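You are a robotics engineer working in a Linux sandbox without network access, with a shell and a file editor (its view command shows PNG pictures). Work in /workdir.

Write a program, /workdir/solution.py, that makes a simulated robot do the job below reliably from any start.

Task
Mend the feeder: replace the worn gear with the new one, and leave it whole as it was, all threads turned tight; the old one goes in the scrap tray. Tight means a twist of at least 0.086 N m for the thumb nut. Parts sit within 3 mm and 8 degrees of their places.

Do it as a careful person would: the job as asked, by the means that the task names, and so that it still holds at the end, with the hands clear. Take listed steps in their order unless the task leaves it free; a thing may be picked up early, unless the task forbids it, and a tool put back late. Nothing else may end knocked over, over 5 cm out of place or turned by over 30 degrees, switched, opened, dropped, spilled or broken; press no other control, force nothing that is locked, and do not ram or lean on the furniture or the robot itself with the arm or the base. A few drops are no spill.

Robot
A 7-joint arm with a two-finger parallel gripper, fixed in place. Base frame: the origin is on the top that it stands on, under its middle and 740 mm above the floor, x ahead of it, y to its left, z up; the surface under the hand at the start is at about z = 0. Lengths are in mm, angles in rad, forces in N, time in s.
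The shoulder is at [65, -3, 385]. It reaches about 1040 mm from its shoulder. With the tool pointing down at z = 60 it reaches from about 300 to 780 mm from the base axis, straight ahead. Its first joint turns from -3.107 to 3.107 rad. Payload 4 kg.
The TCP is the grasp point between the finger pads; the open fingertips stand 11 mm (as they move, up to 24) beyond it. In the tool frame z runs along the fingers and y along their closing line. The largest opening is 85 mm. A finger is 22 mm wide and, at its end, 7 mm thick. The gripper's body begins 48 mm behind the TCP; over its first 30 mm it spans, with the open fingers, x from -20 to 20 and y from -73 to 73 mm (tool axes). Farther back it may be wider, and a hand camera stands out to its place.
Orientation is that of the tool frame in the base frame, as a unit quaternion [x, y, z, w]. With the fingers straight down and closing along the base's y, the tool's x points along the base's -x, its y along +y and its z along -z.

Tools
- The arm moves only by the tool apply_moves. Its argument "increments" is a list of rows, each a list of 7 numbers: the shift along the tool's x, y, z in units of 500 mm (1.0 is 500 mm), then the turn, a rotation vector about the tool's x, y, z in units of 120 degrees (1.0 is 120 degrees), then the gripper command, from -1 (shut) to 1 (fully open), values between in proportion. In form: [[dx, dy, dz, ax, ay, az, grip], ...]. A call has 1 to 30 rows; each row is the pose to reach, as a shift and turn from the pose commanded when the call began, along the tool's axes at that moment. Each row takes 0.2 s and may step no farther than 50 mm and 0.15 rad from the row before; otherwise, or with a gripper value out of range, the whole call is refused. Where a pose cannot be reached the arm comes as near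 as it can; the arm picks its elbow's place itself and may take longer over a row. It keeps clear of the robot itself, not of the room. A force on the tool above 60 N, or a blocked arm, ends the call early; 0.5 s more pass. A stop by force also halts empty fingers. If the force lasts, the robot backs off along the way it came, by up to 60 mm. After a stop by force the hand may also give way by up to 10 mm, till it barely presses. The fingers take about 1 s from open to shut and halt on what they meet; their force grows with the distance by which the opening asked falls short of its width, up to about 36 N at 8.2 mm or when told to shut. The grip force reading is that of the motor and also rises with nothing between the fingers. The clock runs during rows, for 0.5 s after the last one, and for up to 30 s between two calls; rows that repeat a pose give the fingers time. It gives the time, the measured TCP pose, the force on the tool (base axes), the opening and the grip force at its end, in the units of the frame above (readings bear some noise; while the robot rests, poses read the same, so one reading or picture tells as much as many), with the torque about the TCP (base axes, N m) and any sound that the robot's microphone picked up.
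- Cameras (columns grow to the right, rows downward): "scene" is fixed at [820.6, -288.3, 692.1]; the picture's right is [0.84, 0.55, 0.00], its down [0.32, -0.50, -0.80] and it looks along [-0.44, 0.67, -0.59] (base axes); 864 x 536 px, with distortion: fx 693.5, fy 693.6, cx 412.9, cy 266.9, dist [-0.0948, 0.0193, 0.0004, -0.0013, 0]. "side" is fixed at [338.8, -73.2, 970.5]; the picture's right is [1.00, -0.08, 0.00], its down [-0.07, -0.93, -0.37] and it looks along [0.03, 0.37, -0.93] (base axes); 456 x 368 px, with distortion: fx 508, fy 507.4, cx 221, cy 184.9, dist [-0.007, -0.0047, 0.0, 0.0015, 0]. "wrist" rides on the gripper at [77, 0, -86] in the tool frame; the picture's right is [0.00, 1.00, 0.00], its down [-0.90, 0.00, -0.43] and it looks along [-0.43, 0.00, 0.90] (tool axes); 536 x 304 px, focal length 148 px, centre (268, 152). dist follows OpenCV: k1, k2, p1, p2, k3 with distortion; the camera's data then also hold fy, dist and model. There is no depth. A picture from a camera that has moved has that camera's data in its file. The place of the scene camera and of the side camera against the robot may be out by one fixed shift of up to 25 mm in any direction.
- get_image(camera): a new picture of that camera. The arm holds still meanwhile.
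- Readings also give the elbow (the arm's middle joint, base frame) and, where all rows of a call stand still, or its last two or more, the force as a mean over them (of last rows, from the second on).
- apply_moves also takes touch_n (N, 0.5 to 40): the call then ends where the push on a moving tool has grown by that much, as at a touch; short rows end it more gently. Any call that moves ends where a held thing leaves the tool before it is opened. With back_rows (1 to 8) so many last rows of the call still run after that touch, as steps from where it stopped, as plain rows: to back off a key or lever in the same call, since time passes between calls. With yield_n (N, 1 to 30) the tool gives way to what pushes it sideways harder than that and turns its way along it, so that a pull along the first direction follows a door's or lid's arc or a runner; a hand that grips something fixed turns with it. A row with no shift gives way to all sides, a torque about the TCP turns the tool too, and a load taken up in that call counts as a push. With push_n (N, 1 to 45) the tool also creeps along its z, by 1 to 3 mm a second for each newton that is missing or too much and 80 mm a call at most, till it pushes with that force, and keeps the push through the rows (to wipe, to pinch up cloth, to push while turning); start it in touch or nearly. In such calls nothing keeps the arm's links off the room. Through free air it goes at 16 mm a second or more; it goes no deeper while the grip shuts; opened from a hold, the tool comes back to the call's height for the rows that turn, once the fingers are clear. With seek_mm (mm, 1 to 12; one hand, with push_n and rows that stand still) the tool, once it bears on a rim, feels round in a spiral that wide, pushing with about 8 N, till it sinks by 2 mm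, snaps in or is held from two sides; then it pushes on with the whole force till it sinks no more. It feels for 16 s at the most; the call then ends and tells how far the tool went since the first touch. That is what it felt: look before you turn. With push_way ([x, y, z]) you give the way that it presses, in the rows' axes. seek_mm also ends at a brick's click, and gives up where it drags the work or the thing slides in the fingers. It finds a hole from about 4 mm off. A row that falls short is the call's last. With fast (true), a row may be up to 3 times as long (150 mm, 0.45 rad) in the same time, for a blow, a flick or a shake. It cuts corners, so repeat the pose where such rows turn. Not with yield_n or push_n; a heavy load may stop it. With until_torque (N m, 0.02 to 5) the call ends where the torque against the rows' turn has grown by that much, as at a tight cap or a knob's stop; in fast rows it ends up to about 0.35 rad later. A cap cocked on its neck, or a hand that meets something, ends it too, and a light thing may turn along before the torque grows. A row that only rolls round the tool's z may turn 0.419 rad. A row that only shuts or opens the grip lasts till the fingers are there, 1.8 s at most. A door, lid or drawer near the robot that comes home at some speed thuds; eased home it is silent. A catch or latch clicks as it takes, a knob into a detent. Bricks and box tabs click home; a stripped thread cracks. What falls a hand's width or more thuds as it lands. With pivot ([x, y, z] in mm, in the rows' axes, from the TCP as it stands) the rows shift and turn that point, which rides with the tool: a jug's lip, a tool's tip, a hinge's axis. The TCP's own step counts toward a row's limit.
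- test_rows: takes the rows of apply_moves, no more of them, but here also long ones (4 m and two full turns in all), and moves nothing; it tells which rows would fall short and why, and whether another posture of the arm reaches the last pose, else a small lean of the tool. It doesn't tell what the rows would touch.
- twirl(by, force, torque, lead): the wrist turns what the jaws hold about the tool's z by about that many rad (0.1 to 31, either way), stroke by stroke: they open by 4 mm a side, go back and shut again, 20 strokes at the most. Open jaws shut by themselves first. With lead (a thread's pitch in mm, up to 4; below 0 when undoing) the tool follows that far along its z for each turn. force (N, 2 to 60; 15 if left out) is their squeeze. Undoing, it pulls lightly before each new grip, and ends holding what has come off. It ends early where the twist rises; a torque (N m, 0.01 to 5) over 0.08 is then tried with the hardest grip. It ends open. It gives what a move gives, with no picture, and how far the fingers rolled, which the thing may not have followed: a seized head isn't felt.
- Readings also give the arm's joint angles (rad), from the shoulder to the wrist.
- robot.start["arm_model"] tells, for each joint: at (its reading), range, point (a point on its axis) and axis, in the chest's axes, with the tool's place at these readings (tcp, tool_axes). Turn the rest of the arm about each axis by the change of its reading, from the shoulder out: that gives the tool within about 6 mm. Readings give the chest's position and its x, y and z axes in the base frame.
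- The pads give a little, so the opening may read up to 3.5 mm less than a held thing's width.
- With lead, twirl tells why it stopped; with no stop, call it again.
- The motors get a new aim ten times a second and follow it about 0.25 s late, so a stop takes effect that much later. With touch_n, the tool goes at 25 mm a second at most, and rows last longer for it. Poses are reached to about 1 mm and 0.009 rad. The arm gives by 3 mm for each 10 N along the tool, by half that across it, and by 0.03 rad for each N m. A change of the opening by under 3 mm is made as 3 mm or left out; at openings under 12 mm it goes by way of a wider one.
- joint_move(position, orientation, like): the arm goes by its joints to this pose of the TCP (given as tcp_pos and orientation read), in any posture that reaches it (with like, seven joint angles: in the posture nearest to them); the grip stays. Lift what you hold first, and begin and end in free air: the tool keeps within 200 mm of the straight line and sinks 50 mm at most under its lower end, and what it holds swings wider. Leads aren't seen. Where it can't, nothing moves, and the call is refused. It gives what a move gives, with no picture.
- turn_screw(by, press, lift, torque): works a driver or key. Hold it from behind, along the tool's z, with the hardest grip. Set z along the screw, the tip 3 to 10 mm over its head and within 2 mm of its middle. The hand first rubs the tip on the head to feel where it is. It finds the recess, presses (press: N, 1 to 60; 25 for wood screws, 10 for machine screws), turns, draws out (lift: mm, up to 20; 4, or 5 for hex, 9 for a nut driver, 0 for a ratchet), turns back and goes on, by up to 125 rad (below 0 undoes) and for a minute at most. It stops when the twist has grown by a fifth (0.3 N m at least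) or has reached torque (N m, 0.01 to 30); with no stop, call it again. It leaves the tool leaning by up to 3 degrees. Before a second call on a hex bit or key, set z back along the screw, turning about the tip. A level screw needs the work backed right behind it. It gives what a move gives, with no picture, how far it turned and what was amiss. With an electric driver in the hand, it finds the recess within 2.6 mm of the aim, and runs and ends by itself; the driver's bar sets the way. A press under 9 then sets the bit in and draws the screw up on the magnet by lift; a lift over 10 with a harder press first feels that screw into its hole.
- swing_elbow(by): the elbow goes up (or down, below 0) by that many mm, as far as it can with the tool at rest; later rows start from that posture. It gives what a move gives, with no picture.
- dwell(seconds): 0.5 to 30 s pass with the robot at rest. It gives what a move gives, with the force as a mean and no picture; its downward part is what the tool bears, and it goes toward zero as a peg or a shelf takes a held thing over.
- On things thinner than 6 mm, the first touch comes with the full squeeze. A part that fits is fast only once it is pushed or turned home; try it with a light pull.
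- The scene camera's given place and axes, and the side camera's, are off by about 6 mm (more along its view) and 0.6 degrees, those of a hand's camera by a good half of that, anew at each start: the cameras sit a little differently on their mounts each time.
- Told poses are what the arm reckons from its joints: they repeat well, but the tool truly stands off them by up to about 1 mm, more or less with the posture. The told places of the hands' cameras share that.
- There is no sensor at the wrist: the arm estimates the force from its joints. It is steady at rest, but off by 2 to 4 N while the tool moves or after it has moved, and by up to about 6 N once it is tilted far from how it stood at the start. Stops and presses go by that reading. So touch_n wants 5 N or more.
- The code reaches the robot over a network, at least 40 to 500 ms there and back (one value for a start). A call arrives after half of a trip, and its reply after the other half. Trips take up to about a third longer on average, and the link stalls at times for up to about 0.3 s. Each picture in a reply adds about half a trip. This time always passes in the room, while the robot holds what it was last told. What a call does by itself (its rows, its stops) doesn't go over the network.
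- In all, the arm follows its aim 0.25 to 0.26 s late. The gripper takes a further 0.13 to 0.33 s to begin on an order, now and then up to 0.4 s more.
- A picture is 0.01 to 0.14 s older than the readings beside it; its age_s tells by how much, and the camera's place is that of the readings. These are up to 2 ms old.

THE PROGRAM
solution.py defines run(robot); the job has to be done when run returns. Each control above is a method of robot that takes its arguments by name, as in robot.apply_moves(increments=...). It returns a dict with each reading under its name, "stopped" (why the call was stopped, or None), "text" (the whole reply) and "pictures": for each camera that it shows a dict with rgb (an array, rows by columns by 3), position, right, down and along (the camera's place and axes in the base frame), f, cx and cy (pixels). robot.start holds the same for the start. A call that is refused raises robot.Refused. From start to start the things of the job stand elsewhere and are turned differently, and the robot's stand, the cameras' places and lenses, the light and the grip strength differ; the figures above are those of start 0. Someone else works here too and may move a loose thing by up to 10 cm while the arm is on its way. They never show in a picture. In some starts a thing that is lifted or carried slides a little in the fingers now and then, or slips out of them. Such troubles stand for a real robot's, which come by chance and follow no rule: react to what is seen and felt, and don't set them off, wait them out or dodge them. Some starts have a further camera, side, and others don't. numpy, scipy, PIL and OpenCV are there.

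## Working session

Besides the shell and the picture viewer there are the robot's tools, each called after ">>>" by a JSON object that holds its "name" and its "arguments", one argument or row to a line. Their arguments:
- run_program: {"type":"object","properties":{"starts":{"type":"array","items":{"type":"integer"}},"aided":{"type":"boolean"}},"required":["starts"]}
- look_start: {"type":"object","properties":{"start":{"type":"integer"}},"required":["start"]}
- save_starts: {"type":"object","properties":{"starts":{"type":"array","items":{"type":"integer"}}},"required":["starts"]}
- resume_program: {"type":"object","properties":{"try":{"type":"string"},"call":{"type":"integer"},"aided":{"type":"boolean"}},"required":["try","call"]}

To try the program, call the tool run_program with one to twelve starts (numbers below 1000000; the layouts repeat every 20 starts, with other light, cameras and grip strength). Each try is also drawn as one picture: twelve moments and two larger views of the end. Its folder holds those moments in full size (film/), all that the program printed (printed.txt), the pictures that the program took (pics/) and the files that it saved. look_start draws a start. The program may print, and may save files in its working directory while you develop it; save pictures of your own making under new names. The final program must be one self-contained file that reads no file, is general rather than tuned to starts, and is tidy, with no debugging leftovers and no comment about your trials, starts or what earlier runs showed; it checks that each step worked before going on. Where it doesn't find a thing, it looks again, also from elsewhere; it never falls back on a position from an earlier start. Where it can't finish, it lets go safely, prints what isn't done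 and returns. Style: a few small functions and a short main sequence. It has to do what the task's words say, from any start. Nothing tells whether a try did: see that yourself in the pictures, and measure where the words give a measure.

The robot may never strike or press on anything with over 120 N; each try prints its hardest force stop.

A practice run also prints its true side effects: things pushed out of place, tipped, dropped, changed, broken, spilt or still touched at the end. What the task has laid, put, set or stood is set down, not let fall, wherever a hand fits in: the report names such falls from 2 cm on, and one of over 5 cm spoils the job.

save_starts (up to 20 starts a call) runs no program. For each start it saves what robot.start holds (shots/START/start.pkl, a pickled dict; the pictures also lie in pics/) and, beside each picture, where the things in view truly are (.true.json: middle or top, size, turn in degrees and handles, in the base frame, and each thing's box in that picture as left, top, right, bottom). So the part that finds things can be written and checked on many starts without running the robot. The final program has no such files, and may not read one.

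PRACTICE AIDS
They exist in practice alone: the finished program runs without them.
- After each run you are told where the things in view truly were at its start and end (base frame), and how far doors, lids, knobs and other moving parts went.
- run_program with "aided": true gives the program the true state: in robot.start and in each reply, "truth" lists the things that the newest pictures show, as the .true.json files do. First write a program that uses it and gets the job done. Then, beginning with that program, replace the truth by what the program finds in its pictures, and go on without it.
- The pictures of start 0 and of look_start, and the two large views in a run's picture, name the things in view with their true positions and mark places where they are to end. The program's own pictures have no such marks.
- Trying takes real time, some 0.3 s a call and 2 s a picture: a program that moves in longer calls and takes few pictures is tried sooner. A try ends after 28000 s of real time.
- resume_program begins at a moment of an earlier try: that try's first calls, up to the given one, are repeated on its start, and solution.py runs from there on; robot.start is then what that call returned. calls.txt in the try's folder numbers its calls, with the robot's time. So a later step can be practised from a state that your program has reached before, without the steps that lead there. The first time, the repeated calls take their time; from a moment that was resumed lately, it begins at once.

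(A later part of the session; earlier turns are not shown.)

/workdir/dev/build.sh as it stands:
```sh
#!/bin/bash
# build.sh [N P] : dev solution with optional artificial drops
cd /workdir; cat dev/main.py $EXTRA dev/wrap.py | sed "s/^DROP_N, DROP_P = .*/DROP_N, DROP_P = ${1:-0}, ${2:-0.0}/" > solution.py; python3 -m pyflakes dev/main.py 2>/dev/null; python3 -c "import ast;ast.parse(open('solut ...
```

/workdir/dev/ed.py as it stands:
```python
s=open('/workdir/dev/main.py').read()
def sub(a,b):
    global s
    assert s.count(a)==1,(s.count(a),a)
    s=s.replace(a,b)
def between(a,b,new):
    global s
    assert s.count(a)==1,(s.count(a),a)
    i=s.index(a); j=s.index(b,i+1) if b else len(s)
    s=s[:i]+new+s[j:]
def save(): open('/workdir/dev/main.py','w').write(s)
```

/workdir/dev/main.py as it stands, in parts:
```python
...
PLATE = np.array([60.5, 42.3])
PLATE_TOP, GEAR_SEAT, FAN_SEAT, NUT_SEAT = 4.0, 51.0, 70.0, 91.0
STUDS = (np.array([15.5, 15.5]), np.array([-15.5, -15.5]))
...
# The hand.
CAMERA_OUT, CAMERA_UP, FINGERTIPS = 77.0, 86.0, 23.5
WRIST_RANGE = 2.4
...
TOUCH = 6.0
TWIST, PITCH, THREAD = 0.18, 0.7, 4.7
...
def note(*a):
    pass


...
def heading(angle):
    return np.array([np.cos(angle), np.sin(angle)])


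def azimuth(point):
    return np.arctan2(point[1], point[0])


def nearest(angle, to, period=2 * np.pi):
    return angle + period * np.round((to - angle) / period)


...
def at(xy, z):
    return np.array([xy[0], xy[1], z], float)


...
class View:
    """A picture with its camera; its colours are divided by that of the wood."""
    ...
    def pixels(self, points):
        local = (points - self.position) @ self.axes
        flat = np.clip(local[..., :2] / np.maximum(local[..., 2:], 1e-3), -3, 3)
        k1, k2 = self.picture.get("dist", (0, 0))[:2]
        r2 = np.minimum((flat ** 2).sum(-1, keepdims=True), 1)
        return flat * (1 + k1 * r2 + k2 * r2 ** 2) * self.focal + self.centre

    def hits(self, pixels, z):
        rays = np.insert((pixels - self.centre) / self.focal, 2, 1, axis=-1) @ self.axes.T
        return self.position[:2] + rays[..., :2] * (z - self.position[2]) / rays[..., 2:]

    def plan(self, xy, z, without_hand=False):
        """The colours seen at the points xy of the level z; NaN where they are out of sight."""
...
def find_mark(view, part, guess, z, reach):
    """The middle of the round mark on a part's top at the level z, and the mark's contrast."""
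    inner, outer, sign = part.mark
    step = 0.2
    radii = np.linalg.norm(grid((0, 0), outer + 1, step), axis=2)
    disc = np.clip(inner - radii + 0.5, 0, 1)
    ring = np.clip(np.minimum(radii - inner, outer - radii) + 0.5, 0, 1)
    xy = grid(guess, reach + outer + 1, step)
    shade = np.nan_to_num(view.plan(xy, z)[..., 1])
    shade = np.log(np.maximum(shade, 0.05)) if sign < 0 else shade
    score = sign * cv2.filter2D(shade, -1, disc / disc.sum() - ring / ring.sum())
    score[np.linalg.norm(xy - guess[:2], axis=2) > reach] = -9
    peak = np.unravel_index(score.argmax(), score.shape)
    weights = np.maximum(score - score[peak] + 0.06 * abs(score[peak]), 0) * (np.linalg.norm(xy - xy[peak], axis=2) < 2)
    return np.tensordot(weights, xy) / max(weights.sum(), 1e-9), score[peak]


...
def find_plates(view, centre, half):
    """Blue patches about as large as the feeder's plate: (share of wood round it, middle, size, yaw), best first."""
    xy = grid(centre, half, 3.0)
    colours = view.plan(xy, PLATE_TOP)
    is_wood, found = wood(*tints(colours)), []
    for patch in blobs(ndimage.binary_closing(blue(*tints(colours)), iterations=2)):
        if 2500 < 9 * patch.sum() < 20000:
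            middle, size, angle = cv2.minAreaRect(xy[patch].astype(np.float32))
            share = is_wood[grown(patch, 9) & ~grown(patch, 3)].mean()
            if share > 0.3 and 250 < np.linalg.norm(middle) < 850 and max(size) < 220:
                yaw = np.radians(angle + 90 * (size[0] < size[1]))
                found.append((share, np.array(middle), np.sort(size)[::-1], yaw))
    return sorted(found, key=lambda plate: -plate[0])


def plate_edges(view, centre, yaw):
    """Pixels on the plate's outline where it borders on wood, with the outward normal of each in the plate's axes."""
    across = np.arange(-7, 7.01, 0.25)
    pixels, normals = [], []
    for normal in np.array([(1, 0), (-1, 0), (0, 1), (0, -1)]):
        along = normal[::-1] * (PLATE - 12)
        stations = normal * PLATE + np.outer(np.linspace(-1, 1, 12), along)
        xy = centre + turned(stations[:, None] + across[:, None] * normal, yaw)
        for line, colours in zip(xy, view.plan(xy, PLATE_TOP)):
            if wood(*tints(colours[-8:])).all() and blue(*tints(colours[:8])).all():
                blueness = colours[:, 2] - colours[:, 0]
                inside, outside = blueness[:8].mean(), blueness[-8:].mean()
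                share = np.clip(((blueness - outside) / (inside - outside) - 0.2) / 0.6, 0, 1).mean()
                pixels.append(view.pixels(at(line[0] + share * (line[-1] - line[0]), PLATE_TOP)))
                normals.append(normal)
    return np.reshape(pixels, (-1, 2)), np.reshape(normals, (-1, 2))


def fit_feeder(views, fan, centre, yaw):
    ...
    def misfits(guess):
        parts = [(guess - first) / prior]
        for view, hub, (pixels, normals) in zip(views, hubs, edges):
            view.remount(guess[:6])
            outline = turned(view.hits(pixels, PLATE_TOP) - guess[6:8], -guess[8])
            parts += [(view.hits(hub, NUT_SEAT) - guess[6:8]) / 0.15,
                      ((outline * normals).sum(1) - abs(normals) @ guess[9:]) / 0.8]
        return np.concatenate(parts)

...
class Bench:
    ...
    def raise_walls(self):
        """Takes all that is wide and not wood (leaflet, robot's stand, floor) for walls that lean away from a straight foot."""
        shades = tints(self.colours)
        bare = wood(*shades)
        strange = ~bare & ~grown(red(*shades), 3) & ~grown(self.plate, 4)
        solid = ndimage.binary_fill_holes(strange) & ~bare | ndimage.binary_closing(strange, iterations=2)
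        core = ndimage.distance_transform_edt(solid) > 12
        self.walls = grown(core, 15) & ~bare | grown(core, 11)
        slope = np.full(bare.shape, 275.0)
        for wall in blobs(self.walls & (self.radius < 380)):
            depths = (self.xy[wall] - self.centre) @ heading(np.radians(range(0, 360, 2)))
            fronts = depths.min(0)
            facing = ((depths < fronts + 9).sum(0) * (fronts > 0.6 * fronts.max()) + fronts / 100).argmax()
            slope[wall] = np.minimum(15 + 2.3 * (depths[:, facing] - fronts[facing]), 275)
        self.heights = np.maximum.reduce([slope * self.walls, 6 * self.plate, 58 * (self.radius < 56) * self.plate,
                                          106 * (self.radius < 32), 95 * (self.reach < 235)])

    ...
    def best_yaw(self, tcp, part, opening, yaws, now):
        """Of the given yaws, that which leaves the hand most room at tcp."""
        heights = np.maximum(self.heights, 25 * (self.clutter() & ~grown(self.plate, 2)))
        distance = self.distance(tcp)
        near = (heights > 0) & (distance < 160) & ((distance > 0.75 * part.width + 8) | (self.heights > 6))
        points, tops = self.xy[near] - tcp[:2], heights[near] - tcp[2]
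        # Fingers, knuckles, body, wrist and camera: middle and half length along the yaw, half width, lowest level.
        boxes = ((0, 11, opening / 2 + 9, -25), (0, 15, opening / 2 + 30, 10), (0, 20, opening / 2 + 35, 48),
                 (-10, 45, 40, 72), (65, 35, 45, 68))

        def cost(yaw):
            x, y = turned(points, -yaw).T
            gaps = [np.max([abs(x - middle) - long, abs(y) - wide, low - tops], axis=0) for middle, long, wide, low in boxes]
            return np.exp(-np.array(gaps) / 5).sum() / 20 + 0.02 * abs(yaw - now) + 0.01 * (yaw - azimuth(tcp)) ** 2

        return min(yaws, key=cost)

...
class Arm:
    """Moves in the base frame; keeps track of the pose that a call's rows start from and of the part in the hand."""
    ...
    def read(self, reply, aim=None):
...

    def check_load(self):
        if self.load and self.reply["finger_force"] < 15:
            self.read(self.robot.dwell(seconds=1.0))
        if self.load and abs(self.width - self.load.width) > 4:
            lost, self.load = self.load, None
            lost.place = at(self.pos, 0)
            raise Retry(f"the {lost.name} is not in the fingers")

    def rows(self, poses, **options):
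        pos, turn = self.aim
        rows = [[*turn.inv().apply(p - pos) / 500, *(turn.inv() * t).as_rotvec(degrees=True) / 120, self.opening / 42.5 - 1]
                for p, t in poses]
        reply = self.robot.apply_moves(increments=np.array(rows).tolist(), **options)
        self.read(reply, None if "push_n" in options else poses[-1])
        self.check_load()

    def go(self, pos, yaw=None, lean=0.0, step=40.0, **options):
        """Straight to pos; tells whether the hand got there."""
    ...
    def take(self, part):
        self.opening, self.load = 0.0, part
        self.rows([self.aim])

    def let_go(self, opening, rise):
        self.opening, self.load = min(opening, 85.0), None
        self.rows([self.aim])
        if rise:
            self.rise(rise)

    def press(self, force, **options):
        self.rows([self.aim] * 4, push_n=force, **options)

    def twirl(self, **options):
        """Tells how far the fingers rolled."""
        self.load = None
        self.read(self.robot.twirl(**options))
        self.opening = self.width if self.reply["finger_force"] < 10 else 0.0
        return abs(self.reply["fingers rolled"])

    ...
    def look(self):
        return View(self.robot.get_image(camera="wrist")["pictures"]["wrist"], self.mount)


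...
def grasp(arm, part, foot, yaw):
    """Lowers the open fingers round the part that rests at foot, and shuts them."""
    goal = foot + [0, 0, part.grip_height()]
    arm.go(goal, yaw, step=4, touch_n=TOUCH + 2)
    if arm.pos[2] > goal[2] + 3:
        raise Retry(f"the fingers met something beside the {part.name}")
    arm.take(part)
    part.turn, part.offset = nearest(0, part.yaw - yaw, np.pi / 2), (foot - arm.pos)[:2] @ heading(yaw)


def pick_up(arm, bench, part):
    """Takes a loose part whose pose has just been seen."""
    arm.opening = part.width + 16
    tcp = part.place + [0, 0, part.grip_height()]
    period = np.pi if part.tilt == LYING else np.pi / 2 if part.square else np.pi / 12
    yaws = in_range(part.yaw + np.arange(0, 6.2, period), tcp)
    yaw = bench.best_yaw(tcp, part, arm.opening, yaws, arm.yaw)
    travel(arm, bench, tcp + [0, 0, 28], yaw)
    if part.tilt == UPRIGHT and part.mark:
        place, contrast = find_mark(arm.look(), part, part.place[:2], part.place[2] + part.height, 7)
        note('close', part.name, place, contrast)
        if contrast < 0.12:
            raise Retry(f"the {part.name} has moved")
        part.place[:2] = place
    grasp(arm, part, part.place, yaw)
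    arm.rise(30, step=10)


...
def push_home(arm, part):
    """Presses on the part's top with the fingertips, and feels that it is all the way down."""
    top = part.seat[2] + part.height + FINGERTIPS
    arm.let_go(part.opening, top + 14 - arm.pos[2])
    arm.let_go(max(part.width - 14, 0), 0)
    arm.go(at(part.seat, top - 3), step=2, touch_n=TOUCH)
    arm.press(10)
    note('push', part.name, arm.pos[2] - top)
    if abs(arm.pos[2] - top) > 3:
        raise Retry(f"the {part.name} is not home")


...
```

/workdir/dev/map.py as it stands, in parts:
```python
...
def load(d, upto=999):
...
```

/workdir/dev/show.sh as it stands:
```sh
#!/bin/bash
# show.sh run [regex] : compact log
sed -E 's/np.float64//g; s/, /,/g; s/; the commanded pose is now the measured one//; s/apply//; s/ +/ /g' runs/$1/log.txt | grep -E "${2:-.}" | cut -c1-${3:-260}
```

```bash
cd /workdir && python3 dev/sum.py runs/025_*; dev/show.sh 025_start9 'push_home|# push|fit_on|# fit' 200 | sed -n 2,28p
```

```text
10:  |new.46=-0.1>-0.1(2.4) c1.0 |fan.29=0.0>-0.1(0.3) c0.8 |fir.49=-0.2>-0.2 T38 c1.0 |sec.48=-0.8>-0.8 T38 c1.0
11:  |new.42=0.6>0.6(2.4) c0.8 |fan.29=0.4>0.5(0.3) c1.0 |fir.48=-0.5>-0.5 T38 c1.0 |sec.48=0.1>0.1 T38 c1.0
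13:  |new.34=0.5>0.5(2.5) c0.6 |fan.30=0.0>0.0(0.3) c1.0 |fir.45=-2.7>-2.7 T38 c1.0 |sec.45=-0.3>-0.4 T38 c1.0
16:  |new.36=0.2>0.2(1.8) c0.9 |fan.34=19.5>-0.2(-0.3) c0.9 |fir.47=-2.0>-2.0 T38 c1.0 |sec.48 SLIP <<second nut is not >> |sec[144,128,120]q0.41 |sec.49=-0.6>-0.6 T37 c1.0
19:  <<fan is not >> |fan[798,306,246]q0.31 |new.33 SLIP <<new gear is not >> c0.0 |new[34,22,34]q0.17 |new.40 |new.41 |new.37 <<new gear was not found>> c0.0 |new[37,27,37]q0.19 |new.42 <<new gear has moved>> c0.0 |new[34,26,34]q0.18 |new.39=12.9>9.6 <<new gear does not go on>> |new[59,91,59]q0.40 |new[61,93,61]q0.40 TUMBLE |new[93,78,93]q0.46 |new.46=0.3>0.2(2.2) c0.8 |fan.34=19.8>-0.1(0.3) c0.9 |fir.47=-1.9>-1.9 T37 c1.0 |sec.46=-0.6>-0.6 T37 c1.0
2:  |new.40=-0.1>-0.1(2.3) c0.9 |fan.35=0.1>-0.1(-0.1) c1.0 |fir.48=-1.6>-1.6 T37 c1.0 |sec.48=-1.5>-1.5 T38 c1.0
3:  |new.43=-0.8>-0.8(2.2) c0.9 |fan.35=0.7>0.4(0.2) c1.0 |fir.47=0.2>0.2 T37 c1.0 |sec.48=-0.6>-0.6 T38 c1.0
6:  |new.49=1.1>-0.6(2.3) c0.9 |fan.36=0.7>0.7(0.2) c0.9 |fir.47=0.2>0.2 T37 c1.0 |sec.48 <<second nut has moved>> |sec[135,112,102]q0.37 |sec.47=-0.4>-0.5 T38 c1.0
8:  |new.48=0.2>0.2(2.3) c0.9 |fan.32=3.0>2.9(0.1) c0.9 |fir.49=-0.5>-0.5 T37 c1.0 |sec.49=-0.5>-0.5 T38 c1.0
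9:  |new.18=1.9>1.8(3.3) <<new gear is not home>> c0.6 |new.46=1.6>-0.5(3.3) <<new gear is not home>> c0.7 |new.34=1.1>-0.4(3.4) <<new gear is not home>> c0.7 |new.36=-0.5>-0.6(3.3) <<new gear is not home>> c0.7 |new.46=-0.1>-0.1(3.4) <<new gear is not home>> c0.7 |new.45=1.8>-0.5(3.3) <<new gear is not home>> c0.5 |new.29=0.0>-0.1(3.0) c0.5 |fan.31=-0.3>-0.2(1.1) c0.9 |fir.46=0.2>0.1 T38 c1.0 |sec.47=-0.3>-0.3 T38 c1.0
104 4 travel<fit_on<mount t567 p[608.4,-213.1,149.2] y-14.8 tl[-0. -0.1] F[1.6,0.2,-0.3] Tz0.07 w12.5/39 j3 0.0 j7 0.1 
105 5 travel<fit_on<mount t569 p[537.9,-184.6,150.2] y-45.0 tl[ 0.1 -0. ] F[0.7,0.6,-0.6] Tz-0.05 w12.5/39 j3 0.1 j7 -0.3 
106 24 fit_on<mount t574 p[538.8,-184.7,91.0] y-44.9 tl[ 0. -0.] F[0.8,0.5,-0.7] Tz0.17 w12.5/38 j3 0.1 j7 -0.3 {'touch_n': 6.0} 
107 6 fit_on<mount t576 p[538.8,-184.3,84.2] y-44.9 tl[ 0. -0.] F[0.0,0.6,0.0] Tz0.14 w12.5/39 j3 0.1 j7 -0.3 {'touch_n': 6.0} STOP stopped in row 6: the force on the tool changed by as much as was as
 # fit new gear 1.9
108 4 press<fit_on<mount t578 p[538.8,-184.4,84.1] y-44.9 tl[ 0.2 -0.1] F[-4.3,2.2,12.2] Tz0.08 w12.5/39 j3 0.1 j7 -0.3 {'push_n': 12} 
 # fit2 new gear 1.8
109 1 let_go<push_home<mount t580 p[538.6,-184.2,84.0] y-44.9 tl[ 0. -0.] F[-0.6,1.7,-0.5] Tz0.15 w17.1/0 j3 0.1 j7 -0.3 
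110 3 let_go<push_home<mount t581 p[538.8,-184.6,97.6] y-44.9 tl[ 0.1 -0. ] F[-0.5,1.5,0.2] Tz-0.12 w17.1/0 j3 0.1 j7 -0.3 
111 1 let_go<push_home<mount t582 p[538.9,-184.7,97.8] y-44.9 tl[ 0.1 -0. ] F[-0.6,1.5,0.2] Tz-0.06 w0.0/30 j3 0.1 j7 -0.3 
112 6 push_home<mount t584 p[538.4,-184.3,92.8] y-44.9 tl[ 0. -0.] F[0.3,1.5,0.1] Tz0.08 w0.0/30 j3 0.1 j7 -0.3 {'touch_n': 6.0} STOP stopped in row 6: the force on the tool changed by as much as was 
113 4 press<push_home<mount t586 p[538.4,-184.3,92.8] y-44.9 tl[ 0. -0.] F[-3.4,2.7,11.4] Tz0.1 w0.0/30 j3 0.1 j7 -0.3 {'push_n': 10} 
 # push new gear 3.3
143 4 travel<fit_on<mount t629 p[561.0,-307.0,149.8] y0.0 tl[0. 0.2] F[0.7,-0.1,-0.3] Tz-0.06 w11.8/39 j3 -0.1 j7 0.5 
144 7 travel<fit_on<mount t631 p[537.7,-185.0,150.9] y-44.7 tl[0.3 0. ] F[0.0,0.4,-1.1] Tz-0.02 w11.8/39 j3 0.1 j7 -0.3 
145 24 fit_on<mount t636 p[537.7,-184.1,91.5] y-44.7 tl[0.1 0.1] F[0.7,1.8,-1.3] Tz0.16 w11.8/39 j3 0.1 j7 -0.3 {'touch_n': 6.0} 
146 6 fit_on<mount t638 p[538.1,-183.7,83.9] y-45.0 tl[0.3 0. ] F[1.4,1.7,1.1] Tz0.14 w11.8/39 j3 0.1 j7 -0.3 {'touch_n': 6.0} STOP stopped in row 6: the force on the tool changed by as much as was as
 # fit new gear 1.6
147 4 press<fit_on<mount t640 p[538.1,-183.8,81.8] y-45.0 tl[0.3 0. ] F[-1.3,4.1,10.8] Tz0.2 w11.8/39 j3 0.1 j7 -0.3 {'push_n': 12} 
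 # fit2 new gear -0.5
148 1 let_go<push_home<mount t641 p[538.0,-183.7,81.7] y-45.0 tl[0.3 0. ] F[1.6,0.7,-0.7] Tz0.18 w17.5/0 j3 0.1 j7 -0.3 
149 3 let_go<push_home<mount t643 p[537.6,-184.2,97.1] y-45.0 tl[-0.2 -0.2] F[0.7,2.0,-1.1] Tz-0.13 w17.5/0 j3 0.1 j7 -0.3 
150 1 let_go<push_home<mount t644 p[537.8,-184.1,97.5] y-45.0 tl[-0.2 -0.2] F[0.7,2.0,-0.8] Tz-0.15 w0.0/32 j3 0.1 j7 -0.3 
151 6 push_home<mount t646 p[538.1,-184.2,92.8] y-45.0 tl[0.1 0.1] F[0.1,0.8,1.0] Tz0.08 w0.0/31 j3 0.1 j7 -0.3 {'touch_n': 6.0} STOP stopped in row 6: the force on the tool changed by as much as was 
152 4 press<push_home<mount t647 p[538.2,-184.3,92.8] y-45.0 tl[0.1 0.1] F[-2.9,1.9,10.1] Tz0.11 w0.0/31 j3 0.1 j7 -0.3 {'push_n': 10} 
 # push new gear 3.3
182 4 travel<fit_on<mount t691 p[561.8,-306.9,149.7] y-74.9 tl[-0.3 0. ] F[0.6,1.0,-1.3] Tz0.06 w11.8/38 j3 0.3 j7 -0.6 
```

```bash
cd /workdir && dev/show.sh 025_start19 '.' 215 | awk '/# pose new gear/{f=1} f' | grep -E '#|STOP| v[0-9]|take<' | sed -E "s/\('(cool|thum|worn|scra)'[^)]*\) ?//g" | head -64
```

```text
 # pose new gear [40] 0.331 [382.04 281.29 0. ] 0.0 0.0
111 v022 pick_up<mount ('new',382,281,8,146,0) 
 # close new gear [382.47 281.46] 1.264
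113 1 take<grasp<pick_up t567 p[381.8,282.0,32.1] y60.2 tl[ 0.1 -0.2] F[1.2,-1.7,-0.8] Tz0.09 w11.6/36 j3 -0.1 j7 0.2 
116 9 travel<fit_on<mount t572 p[445.0,290.7,150.6] y30.9 tl[-0.2 -0.2] F[0.9,-1.7,-2.1] Tz0.05 w0.0/28 j3 0.0 j7 -0.1 {'heard': 'thud'} STOP stopped in row 5: the held thing left the tool
 # AGAIN the new gear is not in the fingers
122 v023 look_down<look_closely<on_seat ('new',457,292,14,67,90) 
 # covers new gear 0.0
124 v024 look_down<look_closely<inspect ('new',457,292,14,67,90) 
126 v025 look_down<look_closely<inspect ('new',457,292,14,67,90) 
129 v026 side_views<inspect<locate ('new',457,292,14,67,90) 
131 v027 side_views<inspect<locate ('new',457,292,14,67,90) 
 # pose new gear [34,22,34] 0.174 [456.84 289.98 4. ] 0.0 0.0
134 v028 look_down<look_closely<inspect ('new',457,292,14,67,90) 
 # pose new gear [49] 0.4 [456.82 292.14 4. ] 0.0 0.0
136 v029 look_down<look_closely<inspect ('new',457,292,14,67,90) 
 # pose new gear [50] 0.405 [457.54 291.69 4. ] 0.0 0.0
139 v030 look_down<look_closely<looks_round ('new',457,292,14,67,90) 
142 v031 survey<looks_round<locate ('new',457,292,14,67,90) 
144 v032 survey<looks_round<locate ('new',457,292,14,67,90) 
146 v033 survey<looks_round<locate ('new',457,292,14,67,90) 
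148 v034 look_down<looks_round<locate ('new',457,292,14,67,90) 
150 v035 look_down<looks_round<locate ('new',457,292,14,67,90) 
152 v036 look_down<looks_round<locate ('new',457,292,14,67,90) 
154 v037 look_down<looks_round<locate ('new',457,292,14,67,90) 
156 v038 look_down<look_closely<inspect ('new',457,292,14,67,90) 
 # pose new gear [46] 0.371 [455.47 292.72 4. ] 0.0 0.0
 # AGAIN the new gear was not found
163 v039 look_down<look_closely<on_seat ('new',457,292,14,67,90) 
 # covers new gear 0.0
165 v040 look_down<look_closely<inspect ('new',457,292,14,67,90) 
168 v041 side_views<inspect<locate ('new',457,292,14,67,90) 
170 v042 side_views<inspect<locate ('new',457,292,14,67,90) 
 # pose new gear [37,27,37] 0.191 [456.34 290.98 4. ] 0.0 0.0
173 v043 look_down<look_closely<inspect ('new',457,292,14,67,90) 
 # pose new gear [51] 0.416 [456.32 292.14 4. ] 0.0 0.0
178 v044 pick_up<mount ('new',457,292,14,67,90) 
 # close new gear [457.65 289.75] 0.1
 # AGAIN the new gear has moved
184 v045 look_down<look_closely<on_seat ('new',457,292,14,67,90) 
 # covers new gear 0.0
186 v046 look_down<look_closely<inspect ('new',457,292,14,67,90) 
189 v047 side_views<inspect<locate ('new',457,292,14,67,90) 
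191 v048 side_views<inspect<locate ('new',457,292,14,67,90) 
 # pose new gear [34,26,34] 0.178 [456.32 291.14 4. ] 0.0 0.0
194 v049 look_down<look_closely<inspect ('new',457,292,14,67,90) 
 # pose new gear [48] 0.392 [457.04 291.69 4. ] 0.0 0.0
199 v050 pick_up<mount ('new',457,292,14,67,90) 
 # close new gear [455. 285.41] 0.158
201 1 take<grasp<pick_up t695 p[455.2,285.7,35.3] y164.9 tl[ 0.1 -0.1] F[1.1,-0.2,-1.2] Tz-0.01 w14.8/36 j3 -0.4 j7 1.7 
205 24 fit_on<mount t709 p[510.0,299.7,95.2] y0.2 tl[-0.1 0.2] F[1.1,-0.5,0.3] Tz0.15 w14.8/36 j3 0.2 j7 -0.4 {'touch_n': 6.0} STOP stopped in row 24: the force on the tool changed by as much as was asked; the comma
 # fit new gear 12.9
 # fit2 new gear 9.6
 # AGAIN the new gear does not go on
 # spot False [396.04 249.29] 125.224
211 v051 put_by<settle ('new',396,249,57,175,90) 
214 14 set_down<put_by<settle t737 p[396.1,249.0,28.1] y-58.2 tl[0.1 0.1] F[0.7,-0.1,-0.9] Tz0.13 w14.8/36 j3 0.3 j7 -1.0 {'touch_n': 6.0} STOP stopped in row 14: the force on the tool changed by as much as was aske
219 v052 look_down<look_closely<inspect ('new',396,249,6,-148,90) 
222 v053 side_views<inspect<locate ('new',396,249,6,-148,90) 
224 v054 side_views<inspect<locate ('new',396,249,6,-148,90) 
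 # pose new gear [59,91,59] 0.403 [396.04 249.29 0. ] 1.571 0.524
227 1 take<grasp<pick_up t758 p[396.4,249.3,25.6] y30.1 tl[0. 0.] F[0.7,-1.0,-0.6] Tz0.12 w11.6/36 j3 0.0 j7 -0.1 
 # spot True [573.04 96.29] 213.506
231 v055 put_by<settle ('new',573,95,60,-71,90) 
```

```bash
cd /workdir && cat > dev/crop.py <<'EOF'
import sys; sys.path.insert(0,'dev')
from map import *
d=sys.argv[1]; P=np.array(eval(sys.argv[2]),float); half=int(sys.argv[3])
b,D,m=load('runs/'+d,12)
tiles=[]
for n in sys.argv[4:]:
    v=View(D[int(n)-1]['pic'],m); u=v.pixels(P)
    im=cv2.getRectSubPix(v.picture['rgb'][...,::-1].copy(),(2*half,2*half),tuple(map(float,u)))
    tiles.append(cv2.resize(im,(320,320),interpolation=cv2.INTER_CUBIC))
while len(tiles)%4 and len(tiles)>4: tiles.append(tiles[0]*0)
cv2.imwrite('/tmp/a.png',np.vstack([np.hstack(tiles[i:i+4]) for i in range(0,len(tiles),4)]))
EOF
python3 dev/crop.py 025_start19 457,292,14 40 25 26 27 44 50 41 42 49; python3 - <<'EOF'
import pickle
print([t for t in pickle.load(open('/workdir/runs/025_start19/v025.pkl','rb'))['truth'] if t['name'].startswith('new')])
EOF
```

```text
[{'name': 'new gear', 'centre': [457.0, 292.0, 14.0], 'size': [11.0, 11.0, 15.0], 'yaw': 67.0, 'tilt': 90, 'foot_top_z': [8.0, 19.0]}]
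```

View /tmp/a.png

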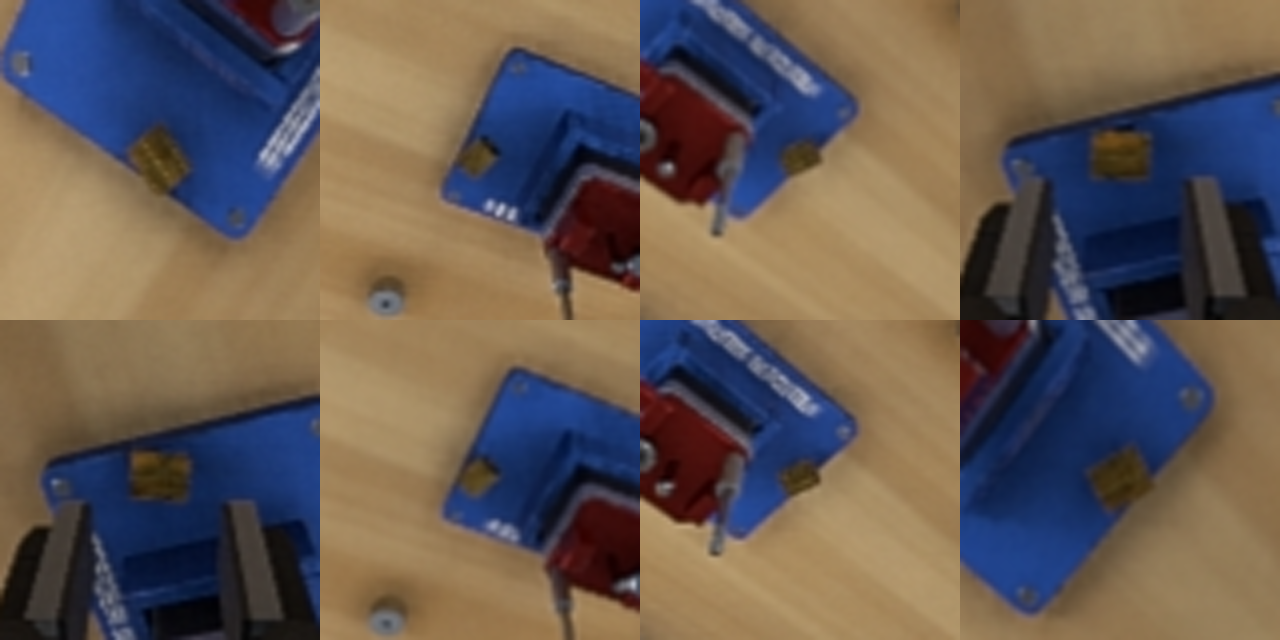

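```bash
cd /workdir && python3 - <<'EOF'
import re,glob,collections,numpy as np
W=collections.Counter(); C=collections.defaultdict(list)
for d in glob.glob('runs/02[345]_*'):
    for l in open(d+'/log.txt'):
        m=re.search(r' w([\d.]+)/(\d+) ',l)
        if m and int(m[2])>20 and float(m[1])>3: W[round(float(m[1])*2)/2]+=1
        m=re.search(r'# close (\w+ ?\w*) \[.*\] ([\d.-]+)',l)
        if m: C[m[1][-3:]].append(float(m[2]))
print(sorted(W.items()))
for k,v in C.items(): print(k,np.sort(v).round(2))
EOF
cat dev/x4.py | head -30
```

```text
[(5.5, 1), (7.0, 1), (11.5, 235), (12.0, 138), (12.5, 33), (13.0, 1), (15.0, 13), (16.0, 1), (17.0, 453), (17.5, 224), (18.0, 79), (40.0, 335), (40.5, 20)]
ear [0.02 0.03 0.1  0.16 0.64 0.65 0.66 0.66 0.66 0.67 0.68 0.7  0.7  0.7
 0.74 0.77 1.04 1.06 1.15 1.18 1.19 1.22 1.23 1.25 1.26 1.26 1.26 1.26
 1.27 1.36 1.45 1.46 1.57 1.61 1.7 ]
fan [0.72 0.75 0.76 0.82 0.83 0.84 0.84 0.86 0.86 0.87 0.88 0.9  0.9  0.91
 0.91 0.91 0.91 0.92 0.92 0.94 0.94 0.94 0.94 0.96 0.98 1.   1.02]
nut [0.02 0.02 0.03 0.5  0.51 0.52 0.53 0.54 0.54 0.55 0.57 0.59 0.86 0.89
 0.92 0.92 0.92 0.92 0.94 0.95 1.01 1.01 1.02 1.02 1.04 1.05 1.06 1.08
 1.12 1.12 1.15 1.18 1.24 1.27 1.33 1.36 1.38 1.39 1.4  1.44 1.47 1.48
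 1.49 1.49 1.65]


def run(robot):
    arm = Arm(robot)
    arm.opening = 40
    for xy in ((517, 80), (568, 35), (347, 62), (487, 34)):
        xy = np.array(xy, float)
        for yaw in (0.0, 1.57):
            arm.go(at(arm.pos, 110))
            arm.go(at(xy - 77 * heading(yaw), 110), yaw)
            arm.look()
            arm.go(at(xy, 75), yaw)
            arm.look()
```

```bash
cd /workdir && cat > /tmp/e.py <<'EOF'
import sys; sys.path.insert(0,'/workdir/dev')
from ed import *
import ed
sub('''PLATE_TOP, GEAR_SEAT, FAN_SEAT, NUT_SEAT = 4.0, 51.0, 70.0, 91.0''','''PLATE_RIM, PLATE_TOP, GEAR_SEAT, FAN_SEAT, NUT_SEAT = 4.0, 8.0, 51.0, 70.0, 91.0''')
sub('''colours = view.plan(xy, PLATE_TOP)
    is_wood''','''colours = view.plan(xy, PLATE_RIM)
    is_wood''')
sub('''zip(xy, view.plan(xy, PLATE_TOP))''','''zip(xy, view.plan(xy, PLATE_RIM))''')
sub('''(line[-1] - line[0]), PLATE_TOP)))''','''(line[-1] - line[0]), PLATE_RIM)))''')
sub('''view.hits(pixels, PLATE_TOP)''','''view.hits(pixels, PLATE_RIM)''')
sub('''slope * self.walls, 6 * self.plate,''','''slope * self.walls, PLATE_TOP * self.plate,''')
sub('''(self.heights > 6))''','''(self.heights > PLATE_TOP))''')
sub('''    def check_load(self):
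''','''    def check_load(self, play=5.0):
''')
sub('''abs(self.width - self.load.width) > 4:
            lost, self.load = self.load, None
            lost.place = at(self.pos, 0)
''','''abs(self.width - self.load.width) > play:
            lost, self.load = self.load, None
            lost.place, lost.yaw = at(self.pos, 0), self.yaw + lost.turn
''')
sub('''        self.opening, self.load = 0.0, part
        self.rows([self.aim])
''','''        self.opening, self.load = 0.0, part
        self.rows([self.aim])
        self.check_load(play=2.3)
''')
sub('''        if contrast < 0.12:
            raise''','''        if contrast < 0.3:
            raise''')
sub('''    arm.take(part)
    part.turn, part.offset = nearest(0, part.yaw - yaw, np.pi / 2), (foot - arm.pos)[:2] @ heading(yaw)
''','''    part.turn, part.offset = nearest(0, part.yaw - yaw, np.pi / 2), (foot - arm.pos)[:2] @ heading(yaw)
    arm.take(part)
''')
sub('''    score[np.linalg.norm(xy - guess[:2], axis=2) > reach] = -9
''','''    score[np.linalg.norm(xy - guess[:2], axis=2) > reach] = -9
    note('mark', part.name, reach, score.max())
''')
save()
EOF
python3 /tmp/e.py; cat > dev/x6.py <<'EOF'


def run(robot):
    robot.start.setdefault("arm_model", {"point": [[65, -3, 0]]})
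    arm = Arm(robot)
    c = np.array([537.9, -184.3]); yaw = np.radians(-45)
    def probe(name, xy, z, y, opening):
        arm.go(at(arm.aim[0], max(arm.pos[2], z + 12)))
        arm.let_go(opening, 0)
        arm.go(at(xy, z + 12), y)
        arm.go(at(xy, z - 8), y, step=2, touch_n=TOUCH)
        arm.press(10)
        print(name, opening, arm.pos.round(1))
    for dx in (0, -7, -10, 7, 10):
        probe(f'dx{dx}', c + dx * heading(yaw), 90, yaw, 0)
    arm.go(at(arm.pos, 150))
    arm.let_go(60, 0)
    arm.go(at(c - 77 * heading(yaw + 1.57), 150), yaw + 1.57)
    arm.go(at(c - 70 * heading(yaw + 1.57), 85), yaw + 1.57)
    arm.look()
    arm.go(at(arm.pos, 150))
    arm.go(at((600, -250), 150), yaw)
    for o in (0, 26):
        probe('bench', (600, -250), 24, yaw, o)
EOF
EXTRA=dev/x6.py dev/build.sh; sed -n 112,116p runs/025_start9/calls.txt | cut -c1-120; dev/show.sh 025_start9 '^113' 60; dev/show.sh 025_start9 'v021|v020' 200
```

```text
112 584.0 s apply_moves
113 585.5 s apply_moves
114 587.4 s apply_moves
115 589.7 s apply_moves
116 590.5 s apply_moves
113 4 press<push_home<mount t586 p[538.4,-184.3,92.8] y-44.9
120 v020 look_down<look_closely<on_seat ('new',537,-183,59,-103,0) ('cool',423,-235,11,-105,0) ('thum',474,-292,7,129,0) ('thum',430,-121,7,-143,0) ('worn',747,-245,12,-45,0) ('scra',746,-244,13,-45,0
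128 v021 put_by<remove<mount ('new',561,-307,55,-88,0) ('cool',423,-235,11,-105,0) ('thum',474,-292,7,129,0) ('thum',430,-121,7,-143,0) ('worn',747,-245,12,-45,0) ('scra',746,-244,13,-45,0)
```

>>> {"name": "resume_program", "arguments": {
  "try": "025_start9",
  "call": 113,
  "aided": true
}}

```text
start 9: the program ran to its end; ended at 646 s after 42 calls; force stops 0; side effects: none; picture: runs/026_start9/film.png
truly, at the start (base frame, mm): new gear middle [608.0, -213.0, 8.0], turned -75.0 degrees; cooling fan middle [537.0, -184.0, 81.0], turned -45.0 degrees; thumb nut middle [559.0, -184.0, 98.0], turned -45.0 degrees; thumb nut middle [516.0, -184.0, 98.0], turned -45.0 degrees; worn gear middle [537.0, -184.0, 59.0], turned -45.0 degrees; scrap tray top [746.0, -244.0, 4.0], turned -45.0 degrees
truly, at the end (base frame, mm): new gear middle [537.0, -183.0, 59.0], turned -103.0 degrees; cooling fan middle [423.0, -235.0, 11.0], turned -105.0 degrees; thumb nut middle [474.0, -292.0, 7.0], turned 129.0 degrees; thumb nut middle [430.0, -121.0, 7.0], turned -143.0 degrees; worn gear middle [747.0, -245.0, 12.0], turned -45.0 degrees; scrap tray top [746.0, -244.0, 4.0], turned -45.0 degrees; scrap tray middle [746.0, -244.0, 13.0], turned -45.0 degrees; leaflet middle [549.0, 116.0, 133.0], turned -36.0 degrees
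dx0 0 [ 537.7 -183.9   92.8]
dx-7 0 [ 532.9 -179.9   92.9]
dx-10 0 [ 531.2 -177.    92.6]
dx7 0 [ 543.3 -189.7   92.7]
dx10 0 [ 545.3 -191.    92.7]
bench 0 [ 599.6 -250.7   24.9]
bench 26 [ 600.  -249.4   24.9]
```

```bash
cd /workdir && cat > /tmp/e.py <<'EOF'
import sys; sys.path.insert(0,'/workdir/dev')
from ed import *
sub('''arm.let_go(max(part.width - 14, 0), 0)''','''arm.let_go(0.65 * part.width, 0)''')
sub('''77.0, 86.0, 23.5''','''77.0, 86.0, 24.0''')
sub('''"""Presses on the part's top with the fingertips,''','''"""Presses on the rim of the part's top with the fingertips,''')
save()
EOF
python3 /tmp/e.py; cat > dev/x6.py <<'EOF'


def run(robot):
    robot.start.setdefault("arm_model", {"point": [[65, -3, 0]]})
    arm = Arm(robot)
    c = np.array([537.9, -184.3]); yaw = np.radians(-45)
    def probe(name, xy, z, y, opening):
        arm.go(at(arm.aim[0], max(arm.pos[2], z + 12)))
        arm.let_go(17.5, 0)
        arm.let_go(opening, 0)
        arm.go(at(xy, z + 12), y)
        arm.go(at(xy, z - 5), y, step=2, touch_n=TOUCH)
        arm.press(10)
        print(name, arm.width, arm.pos.round(1))
    for dy in (0, -1, 1, -2, 2):
        probe(f'dy{dy}', c + dy * heading(yaw + 1.57), 90, yaw, 7.6)
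    arm.go(at(arm.pos, 150))
    arm.let_go(60, 0)
    arm.go(at(c - 77 * heading(yaw + 1.57), 150), yaw + 1.57)
    arm.go(at(c - 70 * heading(yaw + 1.57), 85), yaw + 1.57)
    arm.look()
EOF
EXTRA=dev/x6.py dev/build.sh
```

```text
(no output)
```

>>> {"name": "resume_program", "arguments": {
  "try": "025_start9",
  "call": 113,
  "aided": true
}}

```text
start 9: the program ran to its end; ended at 635 s after 35 calls; force stops 0; side effects: none; picture: runs/027_start9/film.png
truly, at the start (base frame, mm): new gear middle [608.0, -213.0, 8.0], turned -75.0 degrees; cooling fan middle [537.0, -184.0, 81.0], turned -45.0 degrees; thumb nut middle [559.0, -184.0, 98.0], turned -45.0 degrees; thumb nut middle [516.0, -184.0, 98.0], turned -45.0 degrees; worn gear middle [537.0, -184.0, 59.0], turned -45.0 degrees; scrap tray top [746.0, -244.0, 4.0], turned -45.0 degrees
truly, at the end (base frame, mm): new gear middle [538.0, -184.0, 59.0], turned -103.0 degrees; cooling fan middle [423.0, -235.0, 11.0], turned -105.0 degrees; thumb nut middle [474.0, -292.0, 7.0], turned 129.0 degrees; thumb nut middle [430.0, -121.0, 7.0], turned -143.0 degrees; worn gear middle [747.0, -245.0, 12.0], turned -45.0 degrees; scrap tray top [746.0, -244.0, 4.0], turned -45.0 degrees; scrap tray middle [746.0, -244.0, 13.0], turned -45.0 degrees; leaflet middle [549.0, 116.0, 133.0], turned -36.0 degrees
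dy0 7.6 [ 538.1 -183.9   90.8]
dy-1 7.6 [ 537.6 -184.4   90.9]
dy1 6.8 [ 538.3 -183.9   91. ]
dy-2 7.6 [ 537.3 -185.3   90.8]
dy2 8.0 [ 540.  -182.6   90.7]
```

```bash
cd /workdir && cat > dev/x7.py <<'EOF'


def run(robot):
    robot.start.setdefault("arm_model", {"point": [[65, -3, 0]]})
    arm = Arm(robot)
    def nuts():
        arm.go(at(arm.pos, 170))
        T = robot.get_image(camera="wrist")["truth"]
        return [t for t in T if t["name"] == "thumb nut"]
    N = nuts()
    for n in N:
        c = np.array(n["centre"], float)
        for by in (0.25, -0.25):
            arm.opening = 29
            arm.go(at(c, 150), azimuth(c))
            arm.go(at(c, 91 + 28), step=4)
            arm.opening = 0; arm.rows([arm.aim] * 3)
            t0 = arm.reply["wrist_torque"][2]; out = []
            if by > 0:
                for k in range(5):
                    arm.rows([(arm.aim[0], arm.aim[1] * Rot.from_rotvec([0, 0, 0.004]))] * 2)
                    out.append(round(arm.reply["wrist_torque"][2] - t0, 3))
                arm.let_go(29, 30)
                arm.go(at(c, 91 + 28), step=4)
                r = arm.twirl(by=3, lead=PITCH, torque=0.11)
                print(out, 'rolled', r, (arm.stopped or '')[:60])
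                arm.let_go(29, 30)
                print([(t["centre"], t["yaw"]) for t in N], '->', [t["yaw"] for t in nuts()])
            break
EOF
EXTRA=dev/x7.py dev/build.sh; tail -2 runs/025_start2/calls.txt;  tail -2 runs/025_start8/calls.txt
```

```text
186 1095.8 s apply_moves
187 1097.0 s apply_moves
179 1051.2 s apply_moves
180 1052.4 s apply_moves
```

>>> {"name": "resume_program", "arguments": {
  "try": "025_start2",
  "call": 189,
  "aided": true
}}

```text
refused: call: 1 to 187 in that try
```

>>> {"name": "resume_program", "arguments": {
  "try": "025_start2",
  "call": 187,
  "aided": true
}}

```text
start 2: the program ran to its end; ended at 555 s after 34 calls; force stops 3, the hardest at 92 N; side effects: none; picture: runs/028_start2/film.png
truly, at the start (base frame, mm): new gear middle [124.0, 350.0, 8.0], turned -2.0 degrees; cooling fan middle [7.0, 431.0, 81.0], turned 45.0 degrees; thumb nut middle [7.0, 453.0, 98.0], turned 45.0 degrees; thumb nut middle [7.0, 409.0, 98.0], turned 45.0 degrees; worn gear middle [7.0, 431.0, 59.0], turned 45.0 degrees; scrap tray top [67.0, 640.0, 4.0], turned 45.0 degrees; leaflet middle [-276.0, 449.0, 133.0], turned 60.0 degrees
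truly, at the end (base frame, mm): new gear middle [124.0, 350.0, 8.0], turned -2.0 degrees; cooling fan middle [7.0, 431.0, 81.0], turned 45.0 degrees; thumb nut middle [132.0, 398.0, 7.0], turned -147.0 degrees; thumb nut middle [7.0, 409.0, 98.0], turned 41.0 degrees; worn gear middle [7.0, 431.0, 59.0], turned 45.0 degrees; scrap tray top [67.0, 640.0, 4.0], turned 45.0 degrees; scrap tray middle [67.0, 640.0, 13.0], turned 45.0 degrees; leaflet middle [-276.0, 449.0, 133.0], turned 60.0 degrees
[0.01, 0.01, 0.03, 0.03, 0.02] rolled 0.0 the jaws are shut, and hold nothing
[([132.0, 398.0, 7.0], -147.0), ([7.0, 409.0, 98.0], 56.0)] -> [-147.0, 56.0]
[-0.06, -0.11, -0.09, -0.18, -0.08] rolled 0.384 the twist at the wrist rose to the torque asked for
[([132.0, 398.0, 7.0], -147.0), ([7.0, 409.0, 98.0], 56.0)] -> [-147.0, 41.0]
```

```bash
cd /workdir && cat > dev/x7.py <<'EOF'


_job = run
def run(robot):
    _job(robot)
    arm = Arm(robot)
    arm.read(robot.dwell(seconds=0.5))
    def nuts():
        arm.go(at(arm.pos, 170))
        T = robot.get_image(camera="wrist")["truth"]
        return [t for t in T if t["name"] == "thumb nut" and t["centre"][2] > 90]
    N = nuts()
    for n in N:
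        c = np.array(n["centre"], float)
        arm.opening = 29
        arm.go(at(c, 150), azimuth(c))
        arm.go(at(c, 91 + 28), step=4)
        r = arm.twirl(by=3, lead=PITCH, torque=0.11)
        arm.let_go(29, 30)
    print('nutcheck', [t["yaw"] for t in N], '->', [t["yaw"] for t in nuts()])
EOF
EXTRA=dev/x7.py dev/build.sh 3 0.15
```

```text
(no output)
```

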